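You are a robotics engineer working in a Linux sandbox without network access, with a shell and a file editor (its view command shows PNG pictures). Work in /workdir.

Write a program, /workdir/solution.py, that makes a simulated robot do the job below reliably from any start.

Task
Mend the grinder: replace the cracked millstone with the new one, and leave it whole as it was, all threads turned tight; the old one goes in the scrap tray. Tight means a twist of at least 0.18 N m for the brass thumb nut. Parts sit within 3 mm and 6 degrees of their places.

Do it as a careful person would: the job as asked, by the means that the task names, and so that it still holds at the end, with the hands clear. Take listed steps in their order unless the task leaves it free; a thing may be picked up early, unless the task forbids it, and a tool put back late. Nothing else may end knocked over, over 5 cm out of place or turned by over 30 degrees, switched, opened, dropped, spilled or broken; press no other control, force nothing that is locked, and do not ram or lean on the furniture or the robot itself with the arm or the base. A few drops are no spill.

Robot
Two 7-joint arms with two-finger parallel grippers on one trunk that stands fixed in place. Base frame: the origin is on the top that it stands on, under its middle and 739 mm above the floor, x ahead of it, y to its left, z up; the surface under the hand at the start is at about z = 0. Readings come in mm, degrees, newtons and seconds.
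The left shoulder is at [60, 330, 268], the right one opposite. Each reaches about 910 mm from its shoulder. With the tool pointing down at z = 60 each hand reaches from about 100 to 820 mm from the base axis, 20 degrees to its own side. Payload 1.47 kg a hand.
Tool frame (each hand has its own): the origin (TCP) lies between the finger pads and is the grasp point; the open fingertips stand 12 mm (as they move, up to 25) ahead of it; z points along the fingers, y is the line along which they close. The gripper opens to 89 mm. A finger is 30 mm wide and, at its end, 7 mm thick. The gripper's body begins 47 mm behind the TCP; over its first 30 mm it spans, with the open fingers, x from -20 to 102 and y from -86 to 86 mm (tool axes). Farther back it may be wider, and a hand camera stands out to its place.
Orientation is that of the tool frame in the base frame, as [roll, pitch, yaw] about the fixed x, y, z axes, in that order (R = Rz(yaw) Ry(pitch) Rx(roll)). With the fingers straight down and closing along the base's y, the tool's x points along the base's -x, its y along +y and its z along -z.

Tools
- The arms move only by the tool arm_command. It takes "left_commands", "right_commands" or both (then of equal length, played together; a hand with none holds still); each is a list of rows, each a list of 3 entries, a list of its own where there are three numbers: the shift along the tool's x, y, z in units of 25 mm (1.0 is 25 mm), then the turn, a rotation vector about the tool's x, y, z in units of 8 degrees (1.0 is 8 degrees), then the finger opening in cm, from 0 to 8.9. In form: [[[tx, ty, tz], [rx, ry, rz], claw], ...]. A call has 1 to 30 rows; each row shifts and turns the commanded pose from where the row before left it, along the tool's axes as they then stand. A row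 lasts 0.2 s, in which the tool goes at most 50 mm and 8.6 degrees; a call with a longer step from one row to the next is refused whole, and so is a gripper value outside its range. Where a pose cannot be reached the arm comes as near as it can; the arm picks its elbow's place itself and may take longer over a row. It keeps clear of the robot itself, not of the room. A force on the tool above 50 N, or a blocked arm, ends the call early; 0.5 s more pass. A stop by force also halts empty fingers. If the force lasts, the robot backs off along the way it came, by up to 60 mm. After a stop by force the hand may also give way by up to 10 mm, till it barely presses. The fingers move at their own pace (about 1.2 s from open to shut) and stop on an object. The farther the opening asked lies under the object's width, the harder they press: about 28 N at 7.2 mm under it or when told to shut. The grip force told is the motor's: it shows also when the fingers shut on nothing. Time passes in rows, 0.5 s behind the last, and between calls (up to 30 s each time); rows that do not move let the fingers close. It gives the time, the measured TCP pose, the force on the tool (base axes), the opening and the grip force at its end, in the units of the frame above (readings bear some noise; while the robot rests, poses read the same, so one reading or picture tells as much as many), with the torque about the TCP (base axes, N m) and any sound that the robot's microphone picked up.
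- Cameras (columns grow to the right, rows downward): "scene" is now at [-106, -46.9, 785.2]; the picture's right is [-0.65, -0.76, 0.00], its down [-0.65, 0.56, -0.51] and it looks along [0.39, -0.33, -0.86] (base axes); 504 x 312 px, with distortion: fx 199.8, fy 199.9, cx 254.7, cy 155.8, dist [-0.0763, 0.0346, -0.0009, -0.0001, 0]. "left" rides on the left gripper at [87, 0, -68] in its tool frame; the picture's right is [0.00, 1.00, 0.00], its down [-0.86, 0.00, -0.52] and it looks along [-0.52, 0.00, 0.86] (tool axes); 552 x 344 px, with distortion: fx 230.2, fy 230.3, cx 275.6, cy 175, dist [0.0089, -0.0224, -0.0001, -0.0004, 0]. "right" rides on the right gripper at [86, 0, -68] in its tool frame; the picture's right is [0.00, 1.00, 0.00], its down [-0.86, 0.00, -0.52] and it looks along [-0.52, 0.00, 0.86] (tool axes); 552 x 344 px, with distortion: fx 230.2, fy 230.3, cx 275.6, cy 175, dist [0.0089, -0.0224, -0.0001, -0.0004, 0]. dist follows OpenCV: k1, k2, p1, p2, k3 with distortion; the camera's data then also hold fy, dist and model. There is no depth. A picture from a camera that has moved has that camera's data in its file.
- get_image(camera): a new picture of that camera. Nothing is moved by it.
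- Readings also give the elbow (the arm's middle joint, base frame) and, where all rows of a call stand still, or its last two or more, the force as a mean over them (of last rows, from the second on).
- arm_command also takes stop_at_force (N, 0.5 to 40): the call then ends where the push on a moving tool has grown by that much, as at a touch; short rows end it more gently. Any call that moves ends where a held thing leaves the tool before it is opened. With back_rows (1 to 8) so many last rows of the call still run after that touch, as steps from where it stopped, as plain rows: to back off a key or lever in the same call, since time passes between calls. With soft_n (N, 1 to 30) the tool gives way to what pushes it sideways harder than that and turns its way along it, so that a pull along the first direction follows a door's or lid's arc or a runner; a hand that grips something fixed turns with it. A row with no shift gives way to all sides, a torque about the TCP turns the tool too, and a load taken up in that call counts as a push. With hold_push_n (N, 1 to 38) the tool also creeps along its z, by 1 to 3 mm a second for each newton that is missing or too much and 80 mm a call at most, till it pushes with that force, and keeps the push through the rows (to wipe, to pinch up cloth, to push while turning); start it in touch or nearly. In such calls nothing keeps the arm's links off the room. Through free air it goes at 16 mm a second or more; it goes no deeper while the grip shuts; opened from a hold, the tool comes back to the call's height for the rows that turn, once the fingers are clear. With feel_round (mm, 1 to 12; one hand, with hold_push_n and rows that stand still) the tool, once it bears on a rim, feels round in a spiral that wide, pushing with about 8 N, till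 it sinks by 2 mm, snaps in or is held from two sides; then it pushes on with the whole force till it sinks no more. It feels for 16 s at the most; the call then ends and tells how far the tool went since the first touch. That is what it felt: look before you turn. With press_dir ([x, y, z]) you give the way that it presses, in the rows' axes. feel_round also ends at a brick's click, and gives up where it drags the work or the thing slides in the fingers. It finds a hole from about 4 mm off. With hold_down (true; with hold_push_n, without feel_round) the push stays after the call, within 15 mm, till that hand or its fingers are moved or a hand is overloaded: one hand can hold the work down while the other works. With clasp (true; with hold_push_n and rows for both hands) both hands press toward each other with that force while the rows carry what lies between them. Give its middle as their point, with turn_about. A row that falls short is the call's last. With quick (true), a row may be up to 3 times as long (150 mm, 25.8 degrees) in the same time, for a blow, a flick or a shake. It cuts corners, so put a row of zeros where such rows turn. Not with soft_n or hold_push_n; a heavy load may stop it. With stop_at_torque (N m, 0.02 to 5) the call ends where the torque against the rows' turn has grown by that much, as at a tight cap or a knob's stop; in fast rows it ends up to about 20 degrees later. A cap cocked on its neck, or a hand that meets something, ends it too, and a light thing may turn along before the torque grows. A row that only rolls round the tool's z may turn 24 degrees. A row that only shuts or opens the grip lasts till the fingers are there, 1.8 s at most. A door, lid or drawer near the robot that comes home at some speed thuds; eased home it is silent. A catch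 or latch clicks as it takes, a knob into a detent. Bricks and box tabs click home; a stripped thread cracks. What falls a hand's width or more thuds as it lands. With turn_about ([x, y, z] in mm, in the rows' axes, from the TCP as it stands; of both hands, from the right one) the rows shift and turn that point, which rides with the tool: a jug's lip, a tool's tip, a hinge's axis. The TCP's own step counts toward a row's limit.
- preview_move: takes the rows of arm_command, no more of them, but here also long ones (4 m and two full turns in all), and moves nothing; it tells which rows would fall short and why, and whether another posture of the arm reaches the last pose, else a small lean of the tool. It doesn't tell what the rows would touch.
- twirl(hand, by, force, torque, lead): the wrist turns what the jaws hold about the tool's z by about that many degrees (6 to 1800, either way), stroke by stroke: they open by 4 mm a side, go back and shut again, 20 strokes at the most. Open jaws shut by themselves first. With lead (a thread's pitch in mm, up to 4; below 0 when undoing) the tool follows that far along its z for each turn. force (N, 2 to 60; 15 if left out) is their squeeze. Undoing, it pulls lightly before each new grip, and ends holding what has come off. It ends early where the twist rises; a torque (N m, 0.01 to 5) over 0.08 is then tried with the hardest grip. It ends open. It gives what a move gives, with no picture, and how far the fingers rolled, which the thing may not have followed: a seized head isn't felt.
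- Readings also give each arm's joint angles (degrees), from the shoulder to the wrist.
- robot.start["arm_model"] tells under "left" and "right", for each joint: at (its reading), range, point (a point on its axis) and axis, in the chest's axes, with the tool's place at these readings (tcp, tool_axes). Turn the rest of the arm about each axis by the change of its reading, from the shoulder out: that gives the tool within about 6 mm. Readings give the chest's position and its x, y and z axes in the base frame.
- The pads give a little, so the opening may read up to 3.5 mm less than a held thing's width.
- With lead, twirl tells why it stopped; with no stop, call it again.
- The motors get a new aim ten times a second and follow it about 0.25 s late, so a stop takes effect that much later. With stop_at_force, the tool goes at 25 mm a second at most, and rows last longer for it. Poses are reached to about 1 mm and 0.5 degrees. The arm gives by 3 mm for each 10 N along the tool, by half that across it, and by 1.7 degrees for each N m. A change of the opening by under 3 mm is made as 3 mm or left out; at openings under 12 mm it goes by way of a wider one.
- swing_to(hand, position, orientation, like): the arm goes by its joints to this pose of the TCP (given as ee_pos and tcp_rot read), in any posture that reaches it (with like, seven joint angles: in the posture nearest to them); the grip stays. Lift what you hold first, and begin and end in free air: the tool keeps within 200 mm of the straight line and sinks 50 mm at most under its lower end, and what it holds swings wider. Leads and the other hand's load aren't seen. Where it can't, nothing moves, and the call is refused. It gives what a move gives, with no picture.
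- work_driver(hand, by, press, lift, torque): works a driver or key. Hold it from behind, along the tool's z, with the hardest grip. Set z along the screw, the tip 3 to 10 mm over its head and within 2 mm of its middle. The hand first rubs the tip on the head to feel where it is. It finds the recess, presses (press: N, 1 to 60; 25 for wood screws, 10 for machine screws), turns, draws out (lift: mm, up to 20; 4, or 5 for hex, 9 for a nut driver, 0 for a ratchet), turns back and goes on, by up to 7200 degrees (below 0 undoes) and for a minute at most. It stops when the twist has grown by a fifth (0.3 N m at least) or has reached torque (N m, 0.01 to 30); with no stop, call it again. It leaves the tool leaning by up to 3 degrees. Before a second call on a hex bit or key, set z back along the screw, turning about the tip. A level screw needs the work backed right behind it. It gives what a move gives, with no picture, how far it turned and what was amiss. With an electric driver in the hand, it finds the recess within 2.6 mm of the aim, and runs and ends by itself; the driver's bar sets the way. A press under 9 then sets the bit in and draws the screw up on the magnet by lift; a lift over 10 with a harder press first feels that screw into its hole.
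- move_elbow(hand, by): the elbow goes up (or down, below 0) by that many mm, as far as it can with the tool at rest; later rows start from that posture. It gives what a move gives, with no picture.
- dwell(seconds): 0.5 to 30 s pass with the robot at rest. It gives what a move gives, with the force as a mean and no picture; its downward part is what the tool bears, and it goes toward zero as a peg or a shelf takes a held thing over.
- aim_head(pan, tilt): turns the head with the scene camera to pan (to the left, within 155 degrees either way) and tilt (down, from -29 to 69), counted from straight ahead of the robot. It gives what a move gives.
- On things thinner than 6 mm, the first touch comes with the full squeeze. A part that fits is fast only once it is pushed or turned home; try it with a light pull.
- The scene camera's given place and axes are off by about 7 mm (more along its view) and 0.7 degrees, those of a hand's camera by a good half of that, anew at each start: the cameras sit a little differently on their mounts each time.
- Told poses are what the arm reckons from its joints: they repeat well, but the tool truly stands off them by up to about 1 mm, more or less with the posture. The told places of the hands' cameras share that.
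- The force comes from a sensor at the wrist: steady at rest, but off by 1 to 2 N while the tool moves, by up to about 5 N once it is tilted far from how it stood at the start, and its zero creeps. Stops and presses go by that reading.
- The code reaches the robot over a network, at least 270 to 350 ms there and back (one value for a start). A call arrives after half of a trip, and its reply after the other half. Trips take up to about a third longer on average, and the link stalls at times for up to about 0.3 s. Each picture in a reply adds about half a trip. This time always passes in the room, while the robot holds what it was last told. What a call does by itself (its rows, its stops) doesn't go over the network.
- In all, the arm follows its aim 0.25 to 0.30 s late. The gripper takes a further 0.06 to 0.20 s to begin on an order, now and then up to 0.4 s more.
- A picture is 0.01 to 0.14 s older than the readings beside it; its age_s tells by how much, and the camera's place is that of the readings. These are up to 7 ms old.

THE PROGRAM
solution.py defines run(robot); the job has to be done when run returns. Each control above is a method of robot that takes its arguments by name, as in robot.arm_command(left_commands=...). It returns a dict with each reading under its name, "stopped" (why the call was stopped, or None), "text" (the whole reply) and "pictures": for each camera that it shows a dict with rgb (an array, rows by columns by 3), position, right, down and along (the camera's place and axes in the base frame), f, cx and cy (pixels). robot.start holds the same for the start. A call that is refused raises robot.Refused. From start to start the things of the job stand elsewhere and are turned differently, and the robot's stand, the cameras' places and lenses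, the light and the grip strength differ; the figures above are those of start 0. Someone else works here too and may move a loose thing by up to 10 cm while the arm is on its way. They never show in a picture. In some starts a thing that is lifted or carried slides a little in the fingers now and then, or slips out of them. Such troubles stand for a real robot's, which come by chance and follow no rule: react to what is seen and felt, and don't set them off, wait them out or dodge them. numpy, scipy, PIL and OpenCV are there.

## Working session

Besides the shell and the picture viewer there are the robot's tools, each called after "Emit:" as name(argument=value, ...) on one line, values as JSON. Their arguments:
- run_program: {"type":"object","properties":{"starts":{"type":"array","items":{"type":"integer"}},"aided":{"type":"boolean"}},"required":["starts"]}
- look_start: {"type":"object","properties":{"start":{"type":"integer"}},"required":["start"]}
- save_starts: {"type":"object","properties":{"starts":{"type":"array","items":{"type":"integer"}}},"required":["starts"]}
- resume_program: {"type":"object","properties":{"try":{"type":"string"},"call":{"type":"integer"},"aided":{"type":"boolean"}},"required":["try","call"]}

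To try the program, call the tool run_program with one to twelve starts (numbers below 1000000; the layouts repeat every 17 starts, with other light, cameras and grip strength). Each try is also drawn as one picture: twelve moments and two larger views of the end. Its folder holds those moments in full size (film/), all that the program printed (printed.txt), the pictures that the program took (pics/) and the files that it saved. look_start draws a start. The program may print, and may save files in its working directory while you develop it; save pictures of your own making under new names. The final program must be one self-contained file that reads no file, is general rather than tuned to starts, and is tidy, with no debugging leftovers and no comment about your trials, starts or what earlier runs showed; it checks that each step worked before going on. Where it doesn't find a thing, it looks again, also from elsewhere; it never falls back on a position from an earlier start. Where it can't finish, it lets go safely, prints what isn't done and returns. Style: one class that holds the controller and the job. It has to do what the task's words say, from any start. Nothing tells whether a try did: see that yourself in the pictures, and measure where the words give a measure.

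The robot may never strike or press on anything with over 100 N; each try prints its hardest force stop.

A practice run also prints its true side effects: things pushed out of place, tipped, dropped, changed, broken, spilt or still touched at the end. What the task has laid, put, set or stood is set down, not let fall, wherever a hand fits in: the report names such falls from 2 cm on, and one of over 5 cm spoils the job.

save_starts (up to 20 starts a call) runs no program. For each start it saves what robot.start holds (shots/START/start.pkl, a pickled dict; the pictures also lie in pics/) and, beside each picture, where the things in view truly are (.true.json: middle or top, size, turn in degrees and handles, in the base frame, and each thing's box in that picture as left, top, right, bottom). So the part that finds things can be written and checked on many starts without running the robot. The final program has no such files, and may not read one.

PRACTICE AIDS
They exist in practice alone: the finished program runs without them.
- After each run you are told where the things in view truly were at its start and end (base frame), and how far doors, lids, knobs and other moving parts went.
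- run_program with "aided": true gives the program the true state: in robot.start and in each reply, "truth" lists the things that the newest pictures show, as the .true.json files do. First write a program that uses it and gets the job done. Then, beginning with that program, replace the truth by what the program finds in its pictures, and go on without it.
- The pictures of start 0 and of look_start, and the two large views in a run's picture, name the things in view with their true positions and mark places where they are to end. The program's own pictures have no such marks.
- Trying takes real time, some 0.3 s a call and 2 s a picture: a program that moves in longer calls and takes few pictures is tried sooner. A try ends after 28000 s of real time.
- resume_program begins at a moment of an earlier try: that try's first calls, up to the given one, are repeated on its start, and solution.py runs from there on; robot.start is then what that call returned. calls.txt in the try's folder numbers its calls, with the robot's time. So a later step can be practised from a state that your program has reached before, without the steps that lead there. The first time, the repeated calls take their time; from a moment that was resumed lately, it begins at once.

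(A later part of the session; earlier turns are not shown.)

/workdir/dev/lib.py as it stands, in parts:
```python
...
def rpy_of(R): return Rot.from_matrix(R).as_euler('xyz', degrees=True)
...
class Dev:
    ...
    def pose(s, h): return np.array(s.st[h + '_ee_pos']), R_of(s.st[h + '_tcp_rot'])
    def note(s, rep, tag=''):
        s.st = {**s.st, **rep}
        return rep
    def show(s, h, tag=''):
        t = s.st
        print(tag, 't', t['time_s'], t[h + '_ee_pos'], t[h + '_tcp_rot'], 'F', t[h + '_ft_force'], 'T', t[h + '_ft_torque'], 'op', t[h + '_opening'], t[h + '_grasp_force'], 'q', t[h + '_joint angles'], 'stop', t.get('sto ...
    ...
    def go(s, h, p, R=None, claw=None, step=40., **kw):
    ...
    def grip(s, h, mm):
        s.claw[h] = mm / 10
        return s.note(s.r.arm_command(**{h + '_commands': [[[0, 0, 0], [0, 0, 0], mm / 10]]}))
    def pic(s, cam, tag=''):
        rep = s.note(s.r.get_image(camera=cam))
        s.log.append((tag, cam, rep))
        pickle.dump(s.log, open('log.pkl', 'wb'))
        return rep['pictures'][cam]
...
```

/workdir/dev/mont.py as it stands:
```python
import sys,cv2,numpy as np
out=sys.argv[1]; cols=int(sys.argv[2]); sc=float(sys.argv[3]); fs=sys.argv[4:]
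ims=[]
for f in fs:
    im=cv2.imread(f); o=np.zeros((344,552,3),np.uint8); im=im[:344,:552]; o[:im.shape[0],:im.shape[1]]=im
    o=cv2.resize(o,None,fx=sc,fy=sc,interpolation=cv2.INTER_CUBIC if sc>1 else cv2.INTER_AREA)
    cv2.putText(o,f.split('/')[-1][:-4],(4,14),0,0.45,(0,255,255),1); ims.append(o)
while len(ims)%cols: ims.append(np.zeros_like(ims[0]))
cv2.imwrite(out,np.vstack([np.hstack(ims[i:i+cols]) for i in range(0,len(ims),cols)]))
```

View /workdir/view/a.png

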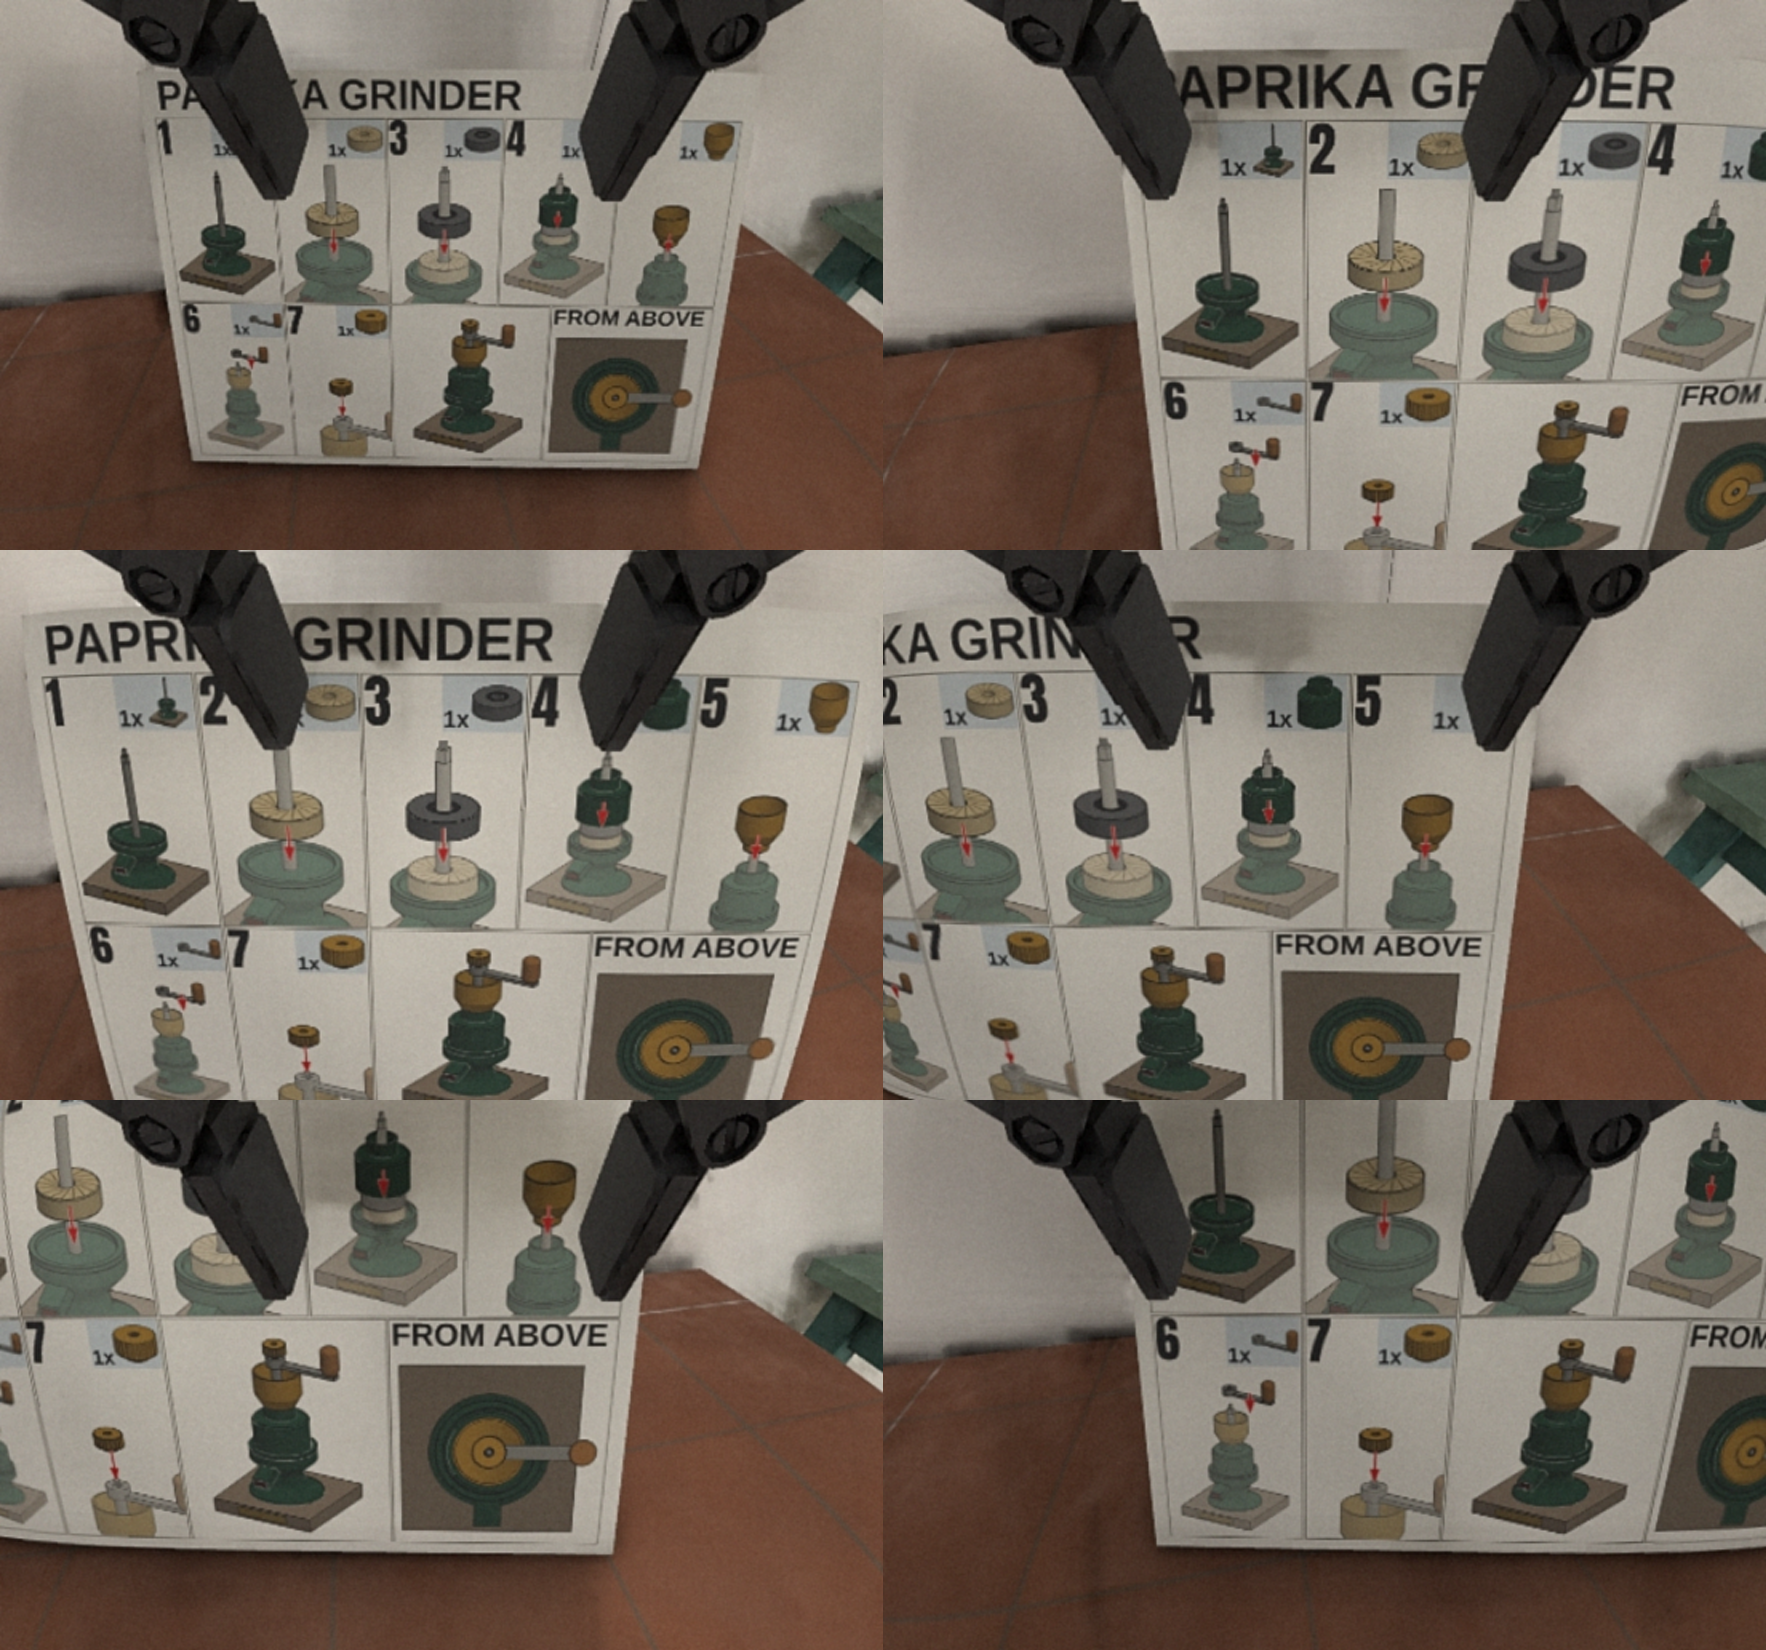

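View /workdir/view/b.png

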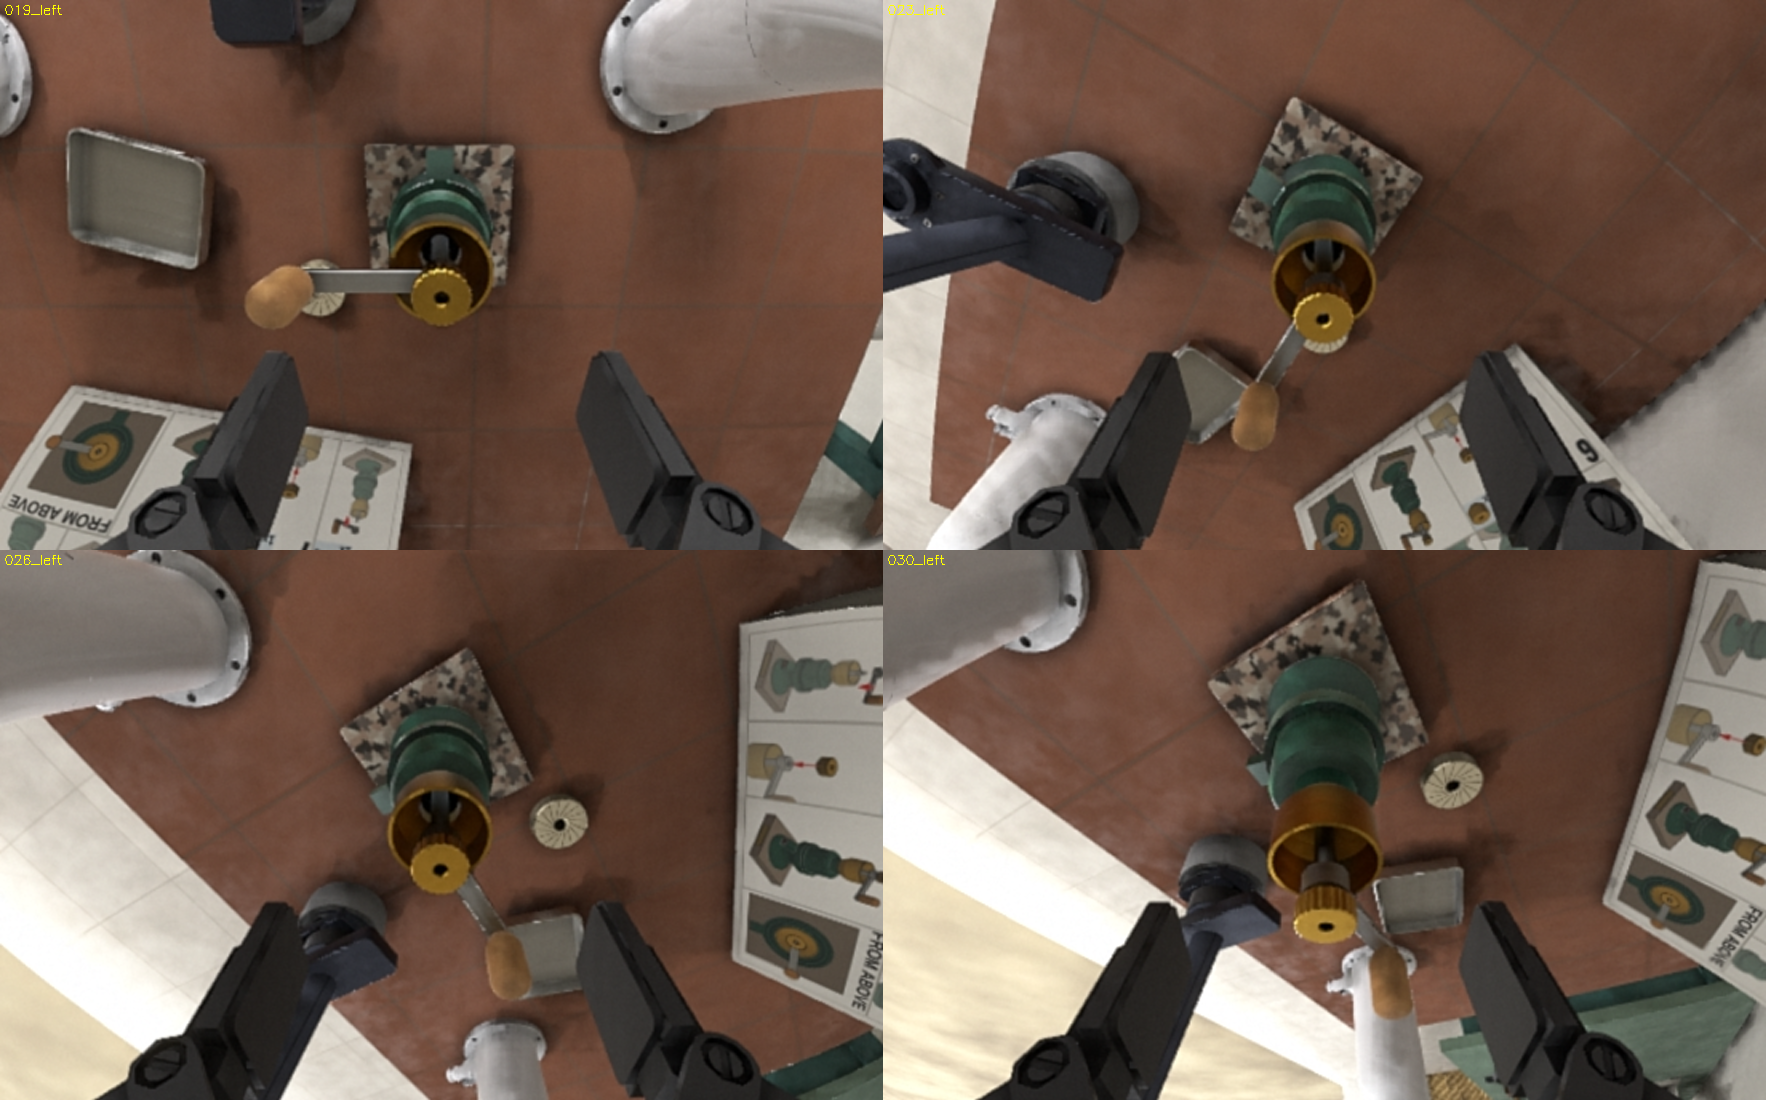

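```bash
cd /workdir
cat > dev/kin.py <<'E'
import numpy as np
from scipy.spatial.transform import Rotation as Rot
def rodr(a,t):
    K=np.array([[0,-a[2],a[1]],[a[2],0,-a[0]],[-a[1],a[0],0]])
    return np.eye(3)+np.sin(t)*K+(1-np.cos(t))*K@K
class Arm:
    def __init__(s,m,chest):
        s.at=np.radians(m['at']); s.rng=np.radians(m['range']); s.P=np.array(m['point'])+chest
        s.A=np.array(m['axis']); s.A/=np.linalg.norm(s.A,axis=1)[:,None]
        s.tcp=np.array(m['tcp'])+chest; s.R=Rot.from_matrix(np.array(m['tool_axes']).T).as_matrix()
    def fk(s,q):
        R=np.eye(3); t=np.zeros(3); P=[];A=[]
        for i in range(7):
            P.append(R@s.P[i]+t); A.append(R@s.A[i])
            Q=rodr(s.A[i],q[i]-s.at[i]); t=t+R@(s.P[i]-Q@s.P[i]); R=R@Q
        return R@s.tcp+t,R@s.R,np.array(P),np.array(A)
    def ik(s,p,R,q,it=60):
        q=q.copy()
        for k in range(it):
            pp,RR,P,A=s.fk(q)
            e=np.r_[(p-pp)/300,Rot.from_matrix(R@RR.T).as_rotvec()]
            if np.abs(e).max()<1e-3 and k>10: return q,True
            J=np.vstack([np.cross(A,pp-P).T/300,A.T])
            Ji=J.T@np.linalg.inv(J@J.T+1e-3*np.eye(6))
            mid=s.rng.mean(1); hw=(s.rng[:,1]-s.rng[:,0])/2
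            g=-((q-mid)/hw)**5*0.3; g[2]-=0.1*q[2]
            dq=Ji@e+(np.eye(7)-np.linalg.pinv(J)@J)@g*(k<it-15)
            dq*=min(1,0.4/np.abs(dq).max()); q=np.clip(q+dq,s.rng[:,0],s.rng[:,1])
        return q,np.abs(e).max()<3e-3
def lean(yaw,th):
    return Rot.from_euler('z',yaw,degrees=True).as_matrix()@np.diag([1.,-1,-1])@Rot.from_euler('y',-th,degrees=True).as_matrix()
E
cat > dev/k1.py <<'E'
import sys; sys.path.insert(0,'dev')
from kin import *; import pickle
d=pickle.load(open('shots/1/start.pkl','rb'))
arms={h:Arm(d['arm_model'][h],np.array(d['chest position'])) for h in('left','right')}
print(lean(0,38).round(2))
for h in arms:
    print(h); 
    p,R,P,A=arms[h].fk(np.zeros(7)); print(p.round(),R.round(2),P.round(1),A.round(2),sep='\n')
np.set_printoptions(linewidth=200,suppress=True)
for g in [(202,-194),(155,170)]:
  for h in arms:
    a=arms[h]; b=a.P[0][:2]; az=np.degrees(np.arctan2(g[1]-b[1],g[0]-b[0]))
    print(g,h,'dist',np.hypot(*(g-b)).round(),'az',az.round())
    for rel in range(-150,181,30):
        sg=1 if h=='right' else -1
        q=np.radians([sg*az,-20,0,100,0,100,-sg*rel*0.9]); out=[]
        for z in(290,119):
            q,ok=a.ik(np.array([*g,z]),lean(az+rel,38),q); out.append((ok,np.degrees(q).round()))
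        print('  rel',rel,*out)
E
python3 dev/k1.py
```

```text
[[ 0.79  0.   -0.62]
 [ 0.   -1.    0.  ]
 [-0.62  0.   -0.79]]
left
[ -41.  330. 1150.]
[[-1. -0. -0.]
 [ 0. -1.  0.]
 [-0.  0.  1.]]
[[  60.1  330.   267.9]
 [  60.1  330.   267.9]
 [  60.1  330.   560.9]
 [ 112.6  330.   560.9]
 [  35.1  330.   903.4]
 [  35.1  330.   903.4]
 [ -40.9  330.  1000.4]]
[[ 0.  0. -1.]
 [ 0.  1.  0.]
 [ 0. -0. -1.]
 [ 0.  1.  0.]
 [-0. -0. -1.]
 [ 0.  1. -0.]
 [ 0. -0. -1.]]
right
[ -41. -330. 1150.]
[[-1. -0. -0.]
 [ 0. -1. -0.]
 [-0. -0.  1.]]
[[  60.1 -330.   267.9]
 [  60.1 -330.   267.9]
 [  60.1 -330.1  560.9]
 [ 112.6 -330.   560.9]
 [  35.  -330.   903.4]
 [  35.  -330.   903.4]
 [ -41.  -330.1 1000.4]]
[[ 0.  0.  1.]
 [-0.  1.  0.]
 [-0.  0.  1.]
 [-0.  1.  0.]
 [-0. -0.  1.]
 [-0.  1.  0.]
 [-0. -0.  1.]]
(202, -194) left dist 543.0 az -75.0
  rel -150 (True, array([  74.,   -7.,    6.,  126.,  -38.,   34., -118.])) (True, array([ 73.,  12.,   3., 130., -78.,  19., -78.]))
  rel -120 (True, array([ 78.,   3.,  10., 111., -43.,  61., -87.])) (True, array([ 80.,  17.,   5., 120., -58.,  45., -66.]))
  rel -90 (True, array([ 82.,  18.,  10.,  89., -39.,  87., -66.])) (True, array([ 83.,  28.,   6., 102., -43.,  68., -53.]))
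  rel -60 (True, array([ 85.,  36.,   6.,  60., -31., 111., -49.])) (True, array([ 83.,  41.,   5.,  79., -30.,  89., -38.]))
  rel -30 (np.False_, array([ 88.,  54., -18.,  31.,  -6., 130., -35.])) (True, array([ 86.,  54.,  -8.,  56., -10., 105., -25.]))
  rel 0 (np.False_, array([ 75.,  57.,  -0.,  22.,   0., 137.,  -0.])) (True, array([ 75.,  81.,   0.,   6.,  -0., 131.,   0.]))
  rel 30 (np.False_, array([ 62.,  54.,  18.,  31.,   6., 130.,  35.])) (True, array([ 63.,  54.,   9.,  56.,   9., 105.,  26.]))
  rel 60 (True, array([ 64.,  36.,  -4.,  60.,  31., 110.,  49.])) (True, array([65., 41., -2., 80., 29., 88., 39.]))
  rel 90 (True, array([66., 18., -8., 89., 39., 87., 66.])) (True, array([ 64.,  28.,  -3., 102.,  42.,  67.,  53.]))
  rel 120 (True, array([ 69.,   3.,  -8., 111.,  43.,  61.,  87.])) (True, array([ 67.,  17.,  -2., 120.,  57.,  44.,  66.]))
  rel 150 (True, array([ 74.,  -7.,  -4., 126.,  38.,  34., 118.])) (True, array([ 74.,  12.,  -0., 130.,  77.,  19.,  78.]))
  rel 180 (True, array([ 52., -10.,  23., 133.,  10.,  18., 172.])) (True, array([ 62.,  14.,  21., 139.,  41., -13., 143.]))
(202, -194) right dist 197.0 az 44.0
  rel -150 (True, array([ 15., -92.,  -8., 169.,  24.,  83., 121.])) (np.False_, array([ -13., -116.,   12.,  181.,   51.,  109.,  104.]))
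  rel -120 (True, array([ 24., -70., -17., 160.,  22.,  86.,  93.])) (np.False_, array([ -5., -57.,   8., 181.,  45.,  74.,  54.]))
  rel -90 (True, array([ 30., -49., -18., 149.,  21.,  95.,  65.])) (True, array([ 23., -33., -14., 169.,  26.,  67.,  43.]))
  rel -60 (True, array([ 33., -34., -13., 139.,  17., 104.,  40.])) (True, array([ 28., -19.,  -9., 158.,  20.,  74.,  26.]))
  rel -30 (True, array([ 38., -25.,  -7., 132.,   9., 109.,  19.])) (True, array([ 35., -12.,  -4., 150.,  10.,  78.,  12.]))
  rel 0 (True, array([ 44., -22.,   0., 129.,   0., 111.,  -0.])) (True, array([ 44.,  -9.,   0., 148.,   0.,  79.,  -0.]))
  rel 30 (True, array([ 50., -25.,   7., 132.,  -9., 109., -19.])) (True, array([ 52., -12.,   4., 150., -10.,  78., -12.]))
  rel 60 (True, array([ 54., -34.,  13., 139., -17., 104., -40.])) (True, array([ 59., -19.,   9., 158., -19.,  74., -26.]))
  rel 90 (True, array([ 57., -49.,  18., 149., -21.,  95., -65.])) (True, array([ 65., -33.,  15., 169., -26.,  67., -43.]))
  rel 120 (True, array([ 63., -70.,  18., 160., -21.,  86., -93.])) (np.False_, array([ 90., -57.,  -5., 181., -44.,  72., -56.]))
  rel 150 (True, array([  73.,  -92.,    8.,  169.,  -24.,   83., -121.])) (np.False_, array([  99., -116.,  -13.,  181.,  -51.,  109., -104.]))
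  rel 180 (True, array([  79., -111.,   -9.,  172.,  -30.,   86., -150.])) (np.False_, array([  44., -116.,   -2.,  181.,   -2.,   99., -175.]))
(155, 170) left dist 186.0 az -59.0
  rel -150 (True, array([  90.,  -94.,   10.,  169.,  -23.,   86., -121.])) (np.False_, array([ 125., -116.,  -13.,  181.,  -53.,  117.,  -98.]))
  rel -120 (True, array([ 80., -72.,  19., 161., -20.,  88., -93.])) (np.False_, array([107., -61.,  -2., 181., -40.,  75., -57.]))
  rel -90 (True, array([ 73., -51.,  19., 150., -20.,  96., -65.])) (True, array([ 81., -36.,  16., 170., -23.,  68., -44.]))
  rel -60 (True, array([ 69., -36.,  14., 140., -16., 104., -40.])) (True, array([ 74., -21.,  11., 159., -18.,  74., -26.]))
  rel -30 (True, array([ 65., -27.,   7., 134.,  -9., 109., -19.])) (True, array([ 67., -14.,   5., 152., -10.,  78., -12.]))
  rel 0 (True, array([ 59., -24.,   0., 131.,   0., 111.,  -0.])) (True, array([ 59., -11.,   1., 150.,   0.,  79.,  -0.]))
  rel 30 (True, array([ 53., -27.,  -7., 133.,   9., 109.,  19.])) (True, array([ 50., -14.,  -4., 152.,  10.,  78.,  12.]))
  rel 60 (True, array([ 48., -36., -13., 140.,  16., 104.,  40.])) (True, array([ 43., -21.,  -9., 159.,  19.,  74.,  26.]))
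  rel 90 (True, array([ 45., -51., -19., 150.,  20.,  96.,  65.])) (True, array([ 37., -36., -15., 170.,  24.,  69.,  43.]))
  rel 120 (True, array([ 38., -72., -18., 161.,  21.,  88.,  93.])) (np.False_, array([  6., -61.,   9., 181.,  45.,  78.,  53.]))
  rel 150 (True, array([ 28., -94.,  -9., 169.,  24.,  86., 120.])) (np.False_, array([  -7., -116.,   11.,  181.,   52.,  117.,   98.]))
  rel 180 (True, array([  22., -113.,    6.,  172.,   29.,   89.,  149.])) (np.False_, array([  59., -116.,    2.,  181.,    3.,  105.,  175.]))
(155, 170) right dist 509.0 az 79.0
  rel -150 (True, array([ 78., -13.,  -4., 133.,  38.,  34., 118.])) (True, array([ 81.,   7.,  -3., 136.,  81.,  19.,  75.]))
  rel -120 (True, array([ 74.,  -3.,  -8., 118.,  42.,  60.,  86.])) (True, array([ 71.,  12.,  -3., 127.,  59.,  44.,  64.]))
  rel -90 (True, array([70., 11., -8., 98., 38., 85., 65.])) (True, array([ 68.,  22.,  -3., 110.,  42.,  66.,  51.]))
  rel -60 (True, array([ 70.,  27.,  -6.,  74.,  30., 106.,  46.])) (True, array([69., 34., -2., 91., 28., 84., 37.]))
  rel -30 (True, array([ 72.,  44.,  -1.,  45.,  17., 126.,  27.])) (True, array([73., 44., -1., 72., 14., 99., 20.]))
  rel 0 (np.False_, array([ 79.,  54.,   0.,  27.,  -0., 137.,   0.])) (True, array([ 79.,  49.,   1.,  64.,  -1., 105.,   0.]))
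  rel 30 (True, array([ 86.,  44.,   3.,  45., -18., 126., -27.])) (True, array([ 84.,  44.,   3.,  72., -16.,  99., -19.]))
  rel 60 (True, array([ 87.,  27.,   8.,  74., -30., 107., -46.])) (True, array([ 87.,  34.,   6.,  90., -30.,  85., -36.]))
  rel 90 (True, array([ 86.,  12.,  11.,  98., -38.,  85., -64.])) (True, array([ 87.,  23.,   7., 110., -44.,  66., -50.]))
  rel 120 (True, array([ 82.,  -3.,  11., 118., -42.,  60., -86.])) (True, array([ 83.,  12.,   7., 127., -60.,  44., -63.]))
  rel 150 (True, array([  78.,  -13.,    6.,  133.,  -37.,   34., -118.])) (True, array([ 73.,   7.,   7., 136., -81.,  19., -74.]))
  rel 180 (True, array([ 103.,  -17.,  -24.,  139.,  -18.,   19., -166.])) (True, array([ 109.,   10.,  -38.,  146.,  -39.,  -16., -145.]))
```

```bash
cd /workdir; cat >> dev/lib.py <<'E'
    def arm(s, h):
        if not hasattr(s, 'arms'): s.arms = {k: Arm(s.st['arm_model'][k], np.array(s.st['chest position'])) for k in ('left', 'right')}
        return s.arms[h]
    def swing(s, h, p, R):
        a = s.arm(h); b = a.P[0]; sg = 1 if h == 'right' else -1
        az = np.degrees(np.arctan2(p[1] - b[1], p[0] - b[0])); yaw = np.degrees(np.arctan2(-R[0, 1] * -1, -R[1, 1]))
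        rel = (yaw - az + 180) % 360 - 180
        q, ok = a.ik(np.array(p, float), R, np.radians([sg * az, -20, 0, 100, 0, 100, -sg * rel * 0.9]))
        print('swing', ok, np.degrees(q).round())
        return s.note(s.r.swing_to(hand=h, position=[float(v) for v in p], orientation=[float(v) for v in rpy_of(R)], like=[float(v) for v in np.degrees(q)]))
    def truth(s, names=None):
        for t in s.st.get('truth', []):
            if names is None or any(n in t['name'] for n in names): print('   T', t['name'], t.get('centre'), t['size'], t['yaw'], t.get('tilt'), t.get('foot_top_z'))
    def extra(s):
        keys = ('left_', 'right_', 'chest', 'head', 'time_s', 'truth')
        print('   X', [l for l in s.st['text'].split('\n') if not l.startswith(keys)])
E
cat > dev/e2.py <<'E'
def run(robot):
    d = Dev(robot); h = 'left'; o = 'right'
    g = np.array([205., 120, 0]); Z = np.array([0, 0, 1.])
    d.swing(o, [205, -50, 300], lean(-90, 50)); d.show(o)
    d.go(o, [205, -20, 240], lean(-90, 55)); d.show(o)
    d.pic(o, 'obs0')
    d.swing(h, g + Z * 330, lean(0, 0)); d.show(h)
    d.go(h, g + Z * 290, lean(0, 0), claw=4.5); d.show(h)
    d.pic(o, 'obs1'); d.pic(h, 'nut above')
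    d.go(h, g + Z * 238, lean(0, 0), stop_at_force=5); d.show(h)
    d.pic(o, 'obs2'); d.pic(h, 'nut open')
    d.grip(h, 20); d.show(h, 'gripped')
    d.pic(h, 'nut grip'); d.truth(['nut'])
    for k in range(4):
        d.note(robot.twirl(hand=h, by=-360, force=30, lead=-1.25)); d.show(h, 'twirl'); d.extra()
        d.pic(o, 'obs twirl'); d.truth(['nut', 'crank', 'base'])
        if d.st[h + '_grasp_force'] > 5: break
E
cat dev/kin.py dev/lib.py dev/e2.py > solution.py
```

```text
(no output)
```

Emit:
run_program(starts=[1], aided=true)

```text
start 1: the program ran to its end; ended at 183 s after 20 calls; force stops 0; side effects: none; picture: runs/003_start1/film.png
truly, at the start (base frame, mm): new millstone middle [279.0, -9.0, 9.0], turned -13.0 degrees; grey runner stone middle [205.0, 120.0, 112.0], turned -90.0 degrees; stone cover middle [205.0, 120.0, 116.0], turned -90.0 degrees; grinder hopper middle [205.0, 120.0, 163.0], turned -90.0 degrees; grinder crank middle [205.0, 82.0, 219.0], turned -90.0 degrees; brass thumb nut middle [205.0, 120.0, 219.0], turned -90.0 degrees; scrap top [186.0, -175.0, 4.0], turned -106.0 degrees; grinder leaflet middle [545.0, -140.0, 133.0], turned -102.0 degrees; grinder base middle [205.0, 120.0, 109.0], turned -90.0 degrees; scrap tray middle [186.0, -175.0, 11.0], turned -106.0 degrees
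truly, at the end (base frame, mm): new millstone middle [279.0, -9.0, 9.0], turned -13.0 degrees; grey runner stone middle [205.0, 120.0, 112.0], turned -90.0 degrees; stone cover middle [205.0, 120.0, 116.0], turned -90.0 degrees; grinder hopper middle [205.0, 120.0, 163.0], turned -90.0 degrees; grinder crank middle [205.0, 81.0, 216.0], turned -90.0 degrees; brass thumb nut middle [205.0, 120.0, 223.0], turned -87.0 degrees; scrap top [186.0, -175.0, 4.0], turned -106.0 degrees; grinder base middle [205.0, 120.0, 109.0], turned -90.0 degrees; scrap tray middle [186.0, -175.0, 11.0], turned -106.0 degrees; grinder leaflet middle [545.0, -140.0, 133.0], turned -102.0 degrees
[-0.01, 0.01, 0.01] op 88.9 0.1 q [53.7, -44.3, 1.1, 136.8, 0.8, 87.4, 54.7] stop None
 t 14.6 [205.4, 120.3, 289.6] [-179.9, 0.1, -0.1] F [0.0, -0.3, 0.1] T [0.04, 0.01, 0.0] op 45.1 0.0 q [53.3, -45.1, 1.3, 143.8, 1.0, 81.5, 54.0] stop None
 t 18.6 [205.3, 120.3, 238.3] [-179.9, 0.2, -0.1] F [0.0, -0.3, 0.2] T [0.04, 0.0, 0.01] op 45.1 0.1 q [53.9, -45.0, 1.1, 152.2, 0.9, 73.0, 54.3] stop None
gripped t 22.0 [205.1, 120.3, 238.4] [-179.9, 0.1, -0.1] F [-0.1, -0.2, 0.3] T [0.04, -0.03, 0.02] op 28.0 27.0 q [53.9, -45.1, 1.1, 152.2, 0.9, 73.0, 54.3] stop None
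   T brass thumb nut [205.0, 120.0, 219.0] [28.0, 28.0, 16.0] -90.0 0 [211.0, 227.0]
twirl t 68.6 [204.8, 119.7, 239.7] [-179.4, 0.1, -0.8] F [0.1, -0.3, -0.1] T [0.04, 0.0, 0.01] op 42.0 0.1 q [30.6, -47.7, 19.7, 151.2, 14.5, 75.7, 39.6] stop None
   X ['fingers rolled: -360.0', 'strokes: 5']
   T grinder crank [205.0, 81.0, 217.0] [94.0, 22.0, 40.0] -89.0 4 [193.0, 240.0]
   T brass thumb nut [205.0, 120.0, 220.0] [28.0, 28.0, 16.0] -89.0 0 [212.0, 228.0]
   T grinder base [205.0, 120.0, 109.0] [140.0, 140.0, 218.0] -90.0 0 [0.0, 218.0]
twirl t 106.6 [205.1, 119.8, 240.9] [-179.1, 0.0, -0.6] F [0.0, -0.3, 0.1] T [0.04, -0.01, 0.01] op 42.0 0.1 q [28.7, -48.1, 21.3, 150.8, 15.4, 76.4, 38.8] stop None
   X ['fingers rolled: -360.0', 'strokes: 4']
   T grinder crank [205.0, 81.0, 216.0] [94.0, 22.0, 40.0] -90.0 6 [191.0, 240.0]
   T brass thumb nut [205.0, 120.0, 221.0] [28.0, 28.0, 16.0] -88.0 0 [213.0, 229.0]
   T grinder base [205.0, 120.0, 109.0] [140.0, 140.0, 218.0] -90.0 0 [0.0, 218.0]
twirl t 144.4 [204.8, 119.7, 242.3] [-178.7, -0.3, -0.8] F [-0.1, -0.4, 0.0] T [0.05, -0.02, 0.0] op 42.0 0.0 q [28.3, -48.1, 21.8, 150.4, 15.3, 76.7, 38.7] stop None
   X ['fingers rolled: -360.0', 'strokes: 4']
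   T grinder crank [205.0, 81.0, 216.0] [94.0, 22.0, 40.0] -90.0 6 [191.0, 240.0]
   T brass thumb nut [205.0, 120.0, 222.0] [28.0, 28.0, 16.0] -88.0 0 [214.0, 230.0]
   T grinder base [205.0, 120.0, 109.0] [140.0, 140.0, 218.0] -90.0 0 [0.0, 218.0]
twirl t 182.3 [205.0, 119.5, 242.7] [-178.2, -0.5, -0.5] F [-0.1, -0.3, -0.3] T [0.03, -0.04, 0.0] op 42.0 0.1 q [27.8, -48.0, 22.5, 150.2, 15.3, 76.9, 39.0] stop None
   X ['fingers rolled: -360.0', 'strokes: 4']
   T grinder crank [205.0, 81.0, 216.0] [94.0, 22.0, 40.0] -90.0 6 [191.0, 240.0]
   T brass thumb nut [205.0, 120.0, 223.0] [28.0, 28.0, 16.0] -87.0 0 [215.0, 231.0]
   T grinder base [205.0, 120.0, 109.0] [140.0, 140.0, 218.0] -90.0 0 [0.0, 218.0]
```

```bash
cd /workdir; cat runs/003_start1/calls.txt | cut -c1-150; ls runs/003_start1/pics/*.png; python3 dev/mont.py view/b.png 2 1.5 $(ls runs/003_start1/pics/*.png | grep -v 000_ | sed -n '2p;3p;4p;5p;6p;10p')
```

```text
1 6.0 s swing_to
2 7.3 s arm_command
3 7.7 s get_image
4 12.7 s swing_to
5 14.6 s arm_command
6 14.9 s get_image
7 15.5 s get_image
8 18.6 s arm_command
9 19.0 s get_image
10 19.5 s get_image
11 22.0 s arm_command
12 22.4 s get_image
13 68.6 s twirl
14 69.0 s get_image
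15 106.6 s twirl
16 107.0 s get_image
17 144.4 s twirl
18 144.7 s get_image
19 182.3 s twirl
20 182.7 s get_image
runs/003_start1/pics/000_left.png
runs/003_start1/pics/000_right.png
runs/003_start1/pics/000_scene.png
runs/003_start1/pics/004_right.png
runs/003_start1/pics/008_right.png
runs/003_start1/pics/009_left.png
runs/003_start1/pics/012_right.png
runs/003_start1/pics/013_left.png
runs/003_start1/pics/015_left.png
runs/003_start1/pics/018_right.png
runs/003_start1/pics/021_right.png
runs/003_start1/pics/024_right.png
runs/003_start1/pics/027_right.png
```

View /workdir/view/b.png

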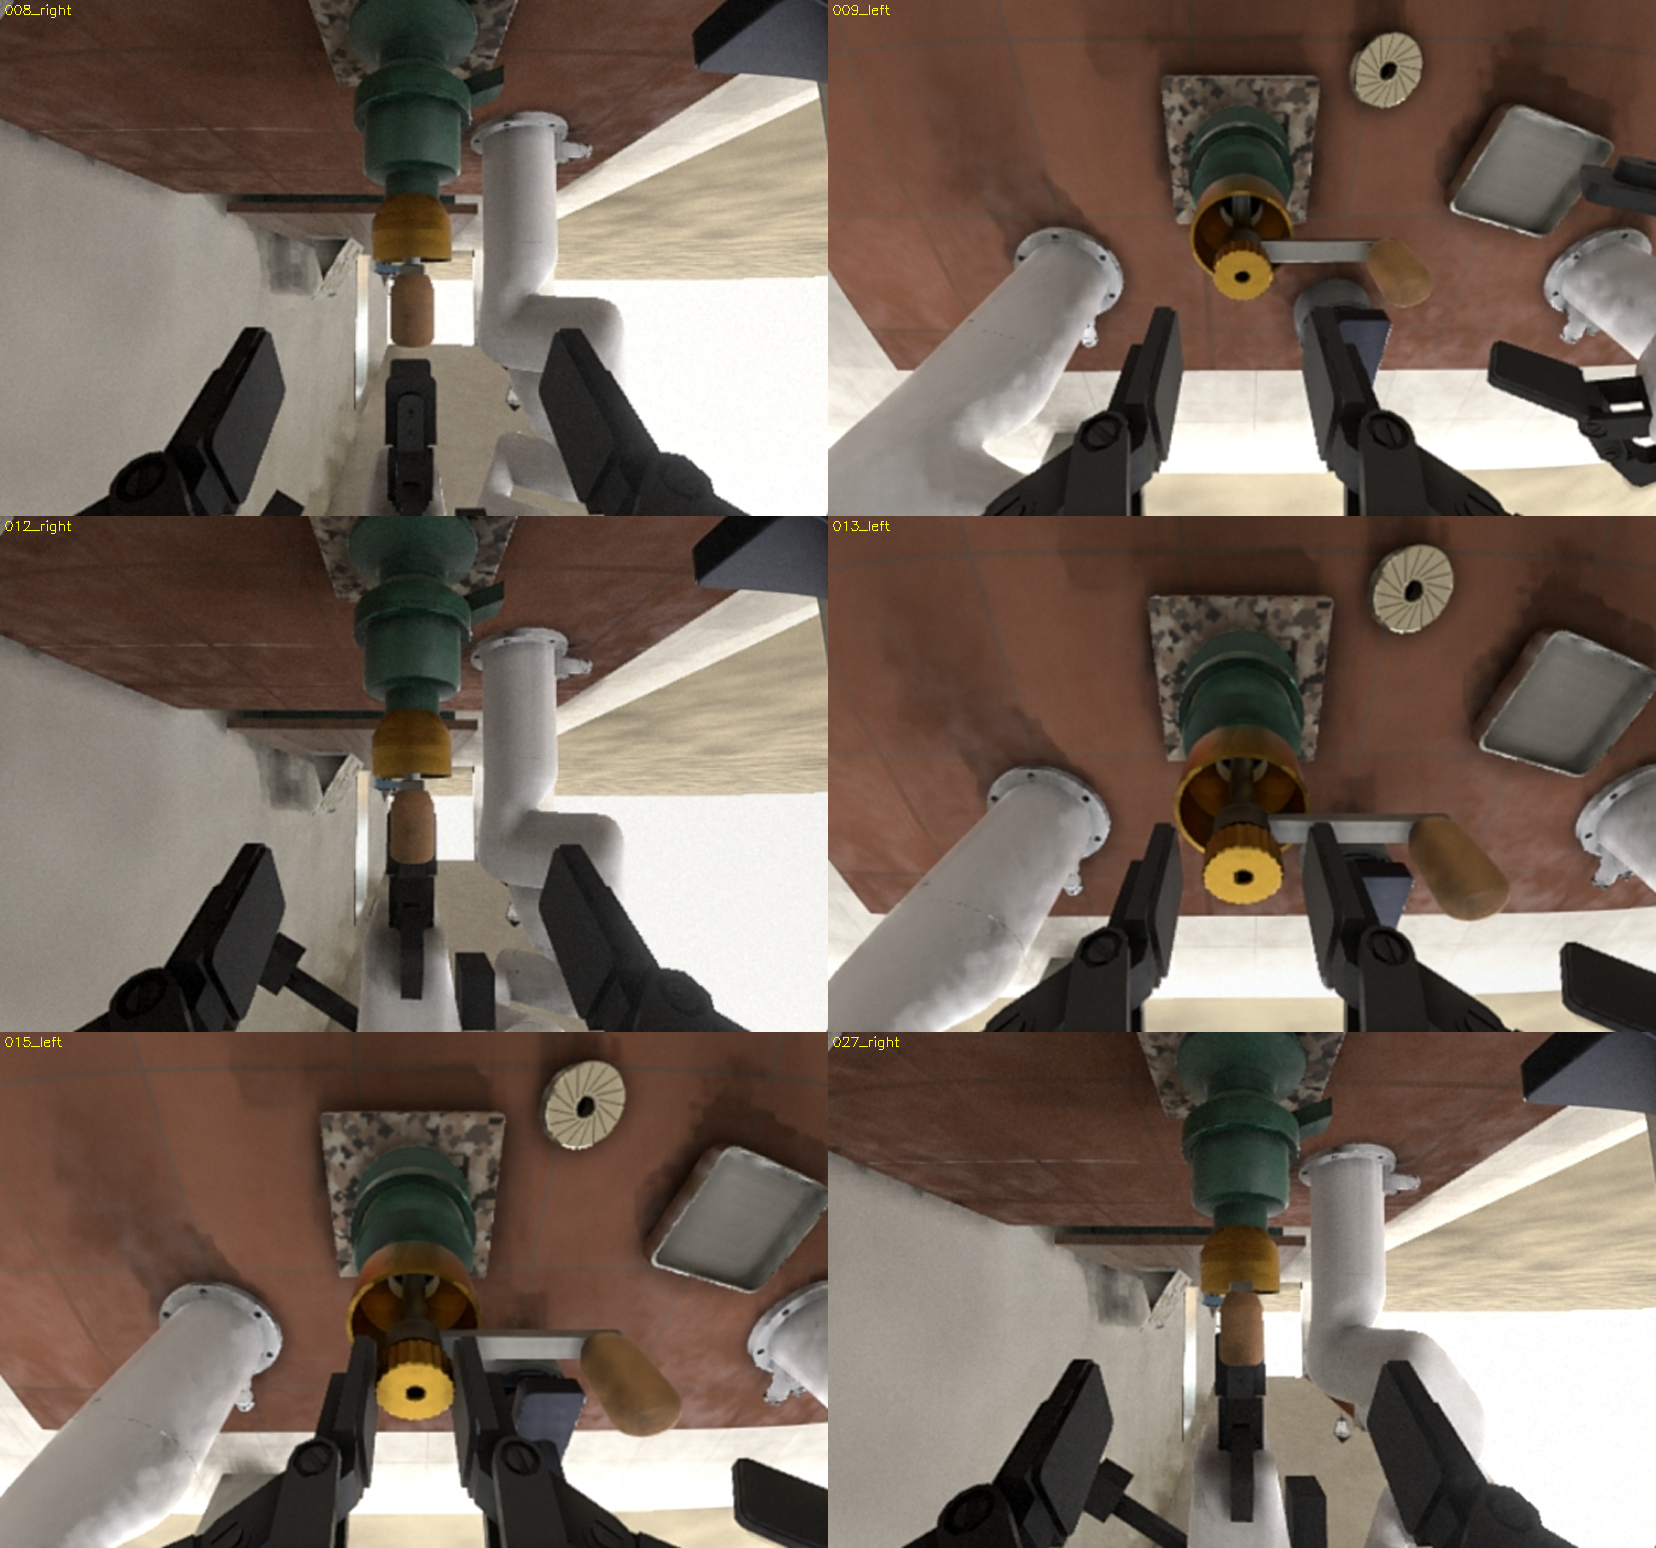

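```bash
cd /workdir; cat >> dev/lib.py <<'E'
    def fine(s, h, p, R, claw=None, tol=0.25, step=40.):
        for k in range(3):
            rows = s.rows(h, np.array(p, float), R, claw, step)
            if claw is not None: s.claw[h] = claw
            rows += [[[0, 0, 0], [0, 0, 0], rows[-1][2]]] * 2
            for i in range(0, len(rows), 30): rep = s.note(s.r.arm_command(**{h + '_commands': rows[i:i + 30]}))
            e = s.pose(h)[0] - p
            a = np.degrees(Rot.from_matrix(s.pose(h)[1].T @ R).magnitude())
            print('      fine', k, e.round(2), round(a, 2), rep['stopped'])
            if np.linalg.norm(e) < tol or rep['stopped']: break
E
cat > dev/e3.py <<'E'
def run(robot):
    d = Dev(robot); h = 'left'; o = 'right'
    g = np.array([205., 120, 0]); Z = np.array([0, 0, 1.])
    d.fine(h, g + Z * 242, lean(0, 0))
    d.note(robot.twirl(hand=h, by=-1800, force=30, lead=-1.0)); d.show(h, 'twirl'); d.extra()
    d.pic(o, 'obs twirl'); d.truth(['nut', 'crank', 'base'])
    if d.st[h + '_grasp_force'] < 5: return
    d.claw[h] = 2.0
    p, R = d.pose(h)
    d.go(h, p + Z * 30); d.show(h, 'lifted'); d.pic(h, 'nut lifted'); d.truth(['nut'])
    d.go(h, [300, 450, 280], lean(0, 0)); d.go(h, [300, 450, 40]); d.pic(h, 'nut over table')
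    d.go(h, [300, 450, 20], stop_at_force=3); d.show(h, 'nut down')
    d.grip(h, 45); d.go(h, [300, 450, 100]); d.pic(h, 'nut on table'); d.truth(['nut'])
    d.go(h, [300, 450, 300]); d.go(h, g + Z * 300, lean(-90, 0)); d.pic(h, 'crank -90')
    d.go(h, g + Z * 260, lean(-45, 0)); d.pic(h, 'crank -45')
    d.go(h, g + Z * 245, lean(0, 0)); d.pic(h, 'crank 0'); d.truth(['crank'])
    d.go(h, g + Z * 260 + [50, 0, 0], lean(0, -25)); d.pic(h, 'crank top')
E
cat dev/kin.py dev/lib.py dev/e3.py > solution.py; sed -i 's/s.arms = {k: Arm(s.st\[.arm_model.\]\[k\]/s.arms = {k: Arm(s.r.start["arm_model"][k]/' solution.py dev/lib.py
```

```text
(no output)
```

Emit:
resume_program(try="003_start1", call=20, aided=true)

```text
start 1: the program ran to its end; ended at 253 s after 3 calls; force stops 0; side effects: none; picture: runs/004_start1/film.png
truly, at the start (base frame, mm): new millstone middle [279.0, -9.0, 9.0], turned -13.0 degrees; grey runner stone middle [205.0, 120.0, 112.0], turned -90.0 degrees; stone cover middle [205.0, 120.0, 116.0], turned -90.0 degrees; grinder hopper middle [205.0, 120.0, 163.0], turned -90.0 degrees; grinder crank middle [205.0, 82.0, 219.0], turned -90.0 degrees; brass thumb nut middle [205.0, 120.0, 219.0], turned -90.0 degrees; scrap top [186.0, -175.0, 4.0], turned -106.0 degrees; grinder leaflet middle [545.0, -140.0, 133.0], turned -102.0 degrees; grinder base middle [205.0, 120.0, 109.0], turned -90.0 degrees; scrap tray middle [186.0, -175.0, 11.0], turned -106.0 degrees
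truly, at the end (base frame, mm): new millstone middle [279.0, -9.0, 9.0], turned -13.0 degrees; grey runner stone middle [205.0, 120.0, 112.0], turned -90.0 degrees; stone cover middle [205.0, 120.0, 116.0], turned -90.0 degrees; grinder hopper middle [205.0, 120.0, 163.0], turned -90.0 degrees; grinder crank middle [205.0, 81.0, 216.0], turned -90.0 degrees; brass thumb nut middle [205.0, 120.0, 225.0], turned 74.0 degrees; scrap top [186.0, -175.0, 4.0], turned -106.0 degrees; grinder base middle [205.0, 120.0, 109.0], turned -90.0 degrees; scrap tray middle [186.0, -175.0, 11.0], turned -106.0 degrees; grinder leaflet middle [545.0, -140.0, 133.0], turned -102.0 degrees
      fine 0 [0.  0.  0.2] 0.22 None
twirl t 252.0 [204.8, 120.2, 245.0] [-179.7, -0.1, 160.0] F [-0.2, -0.3, -0.2] T [0.02, -0.03, -0.01] op 42.0 0.2 q [-18.2, -76.5, 44.4, 146.6, 44.1, 100.9, 164.8] stop None
   X ['fingers rolled: -880.0', 'strokes: 6']
   T grinder crank [205.0, 81.0, 216.0] [94.0, 22.0, 40.0] -90.0 6 [191.0, 240.0]
   T brass thumb nut [205.0, 120.0, 225.0] [28.0, 28.0, 16.0] 74.0 0 [217.0, 233.0]
   T grinder base [205.0, 120.0, 109.0] [140.0, 140.0, 218.0] -90.0 0 [0.0, 218.0]
```

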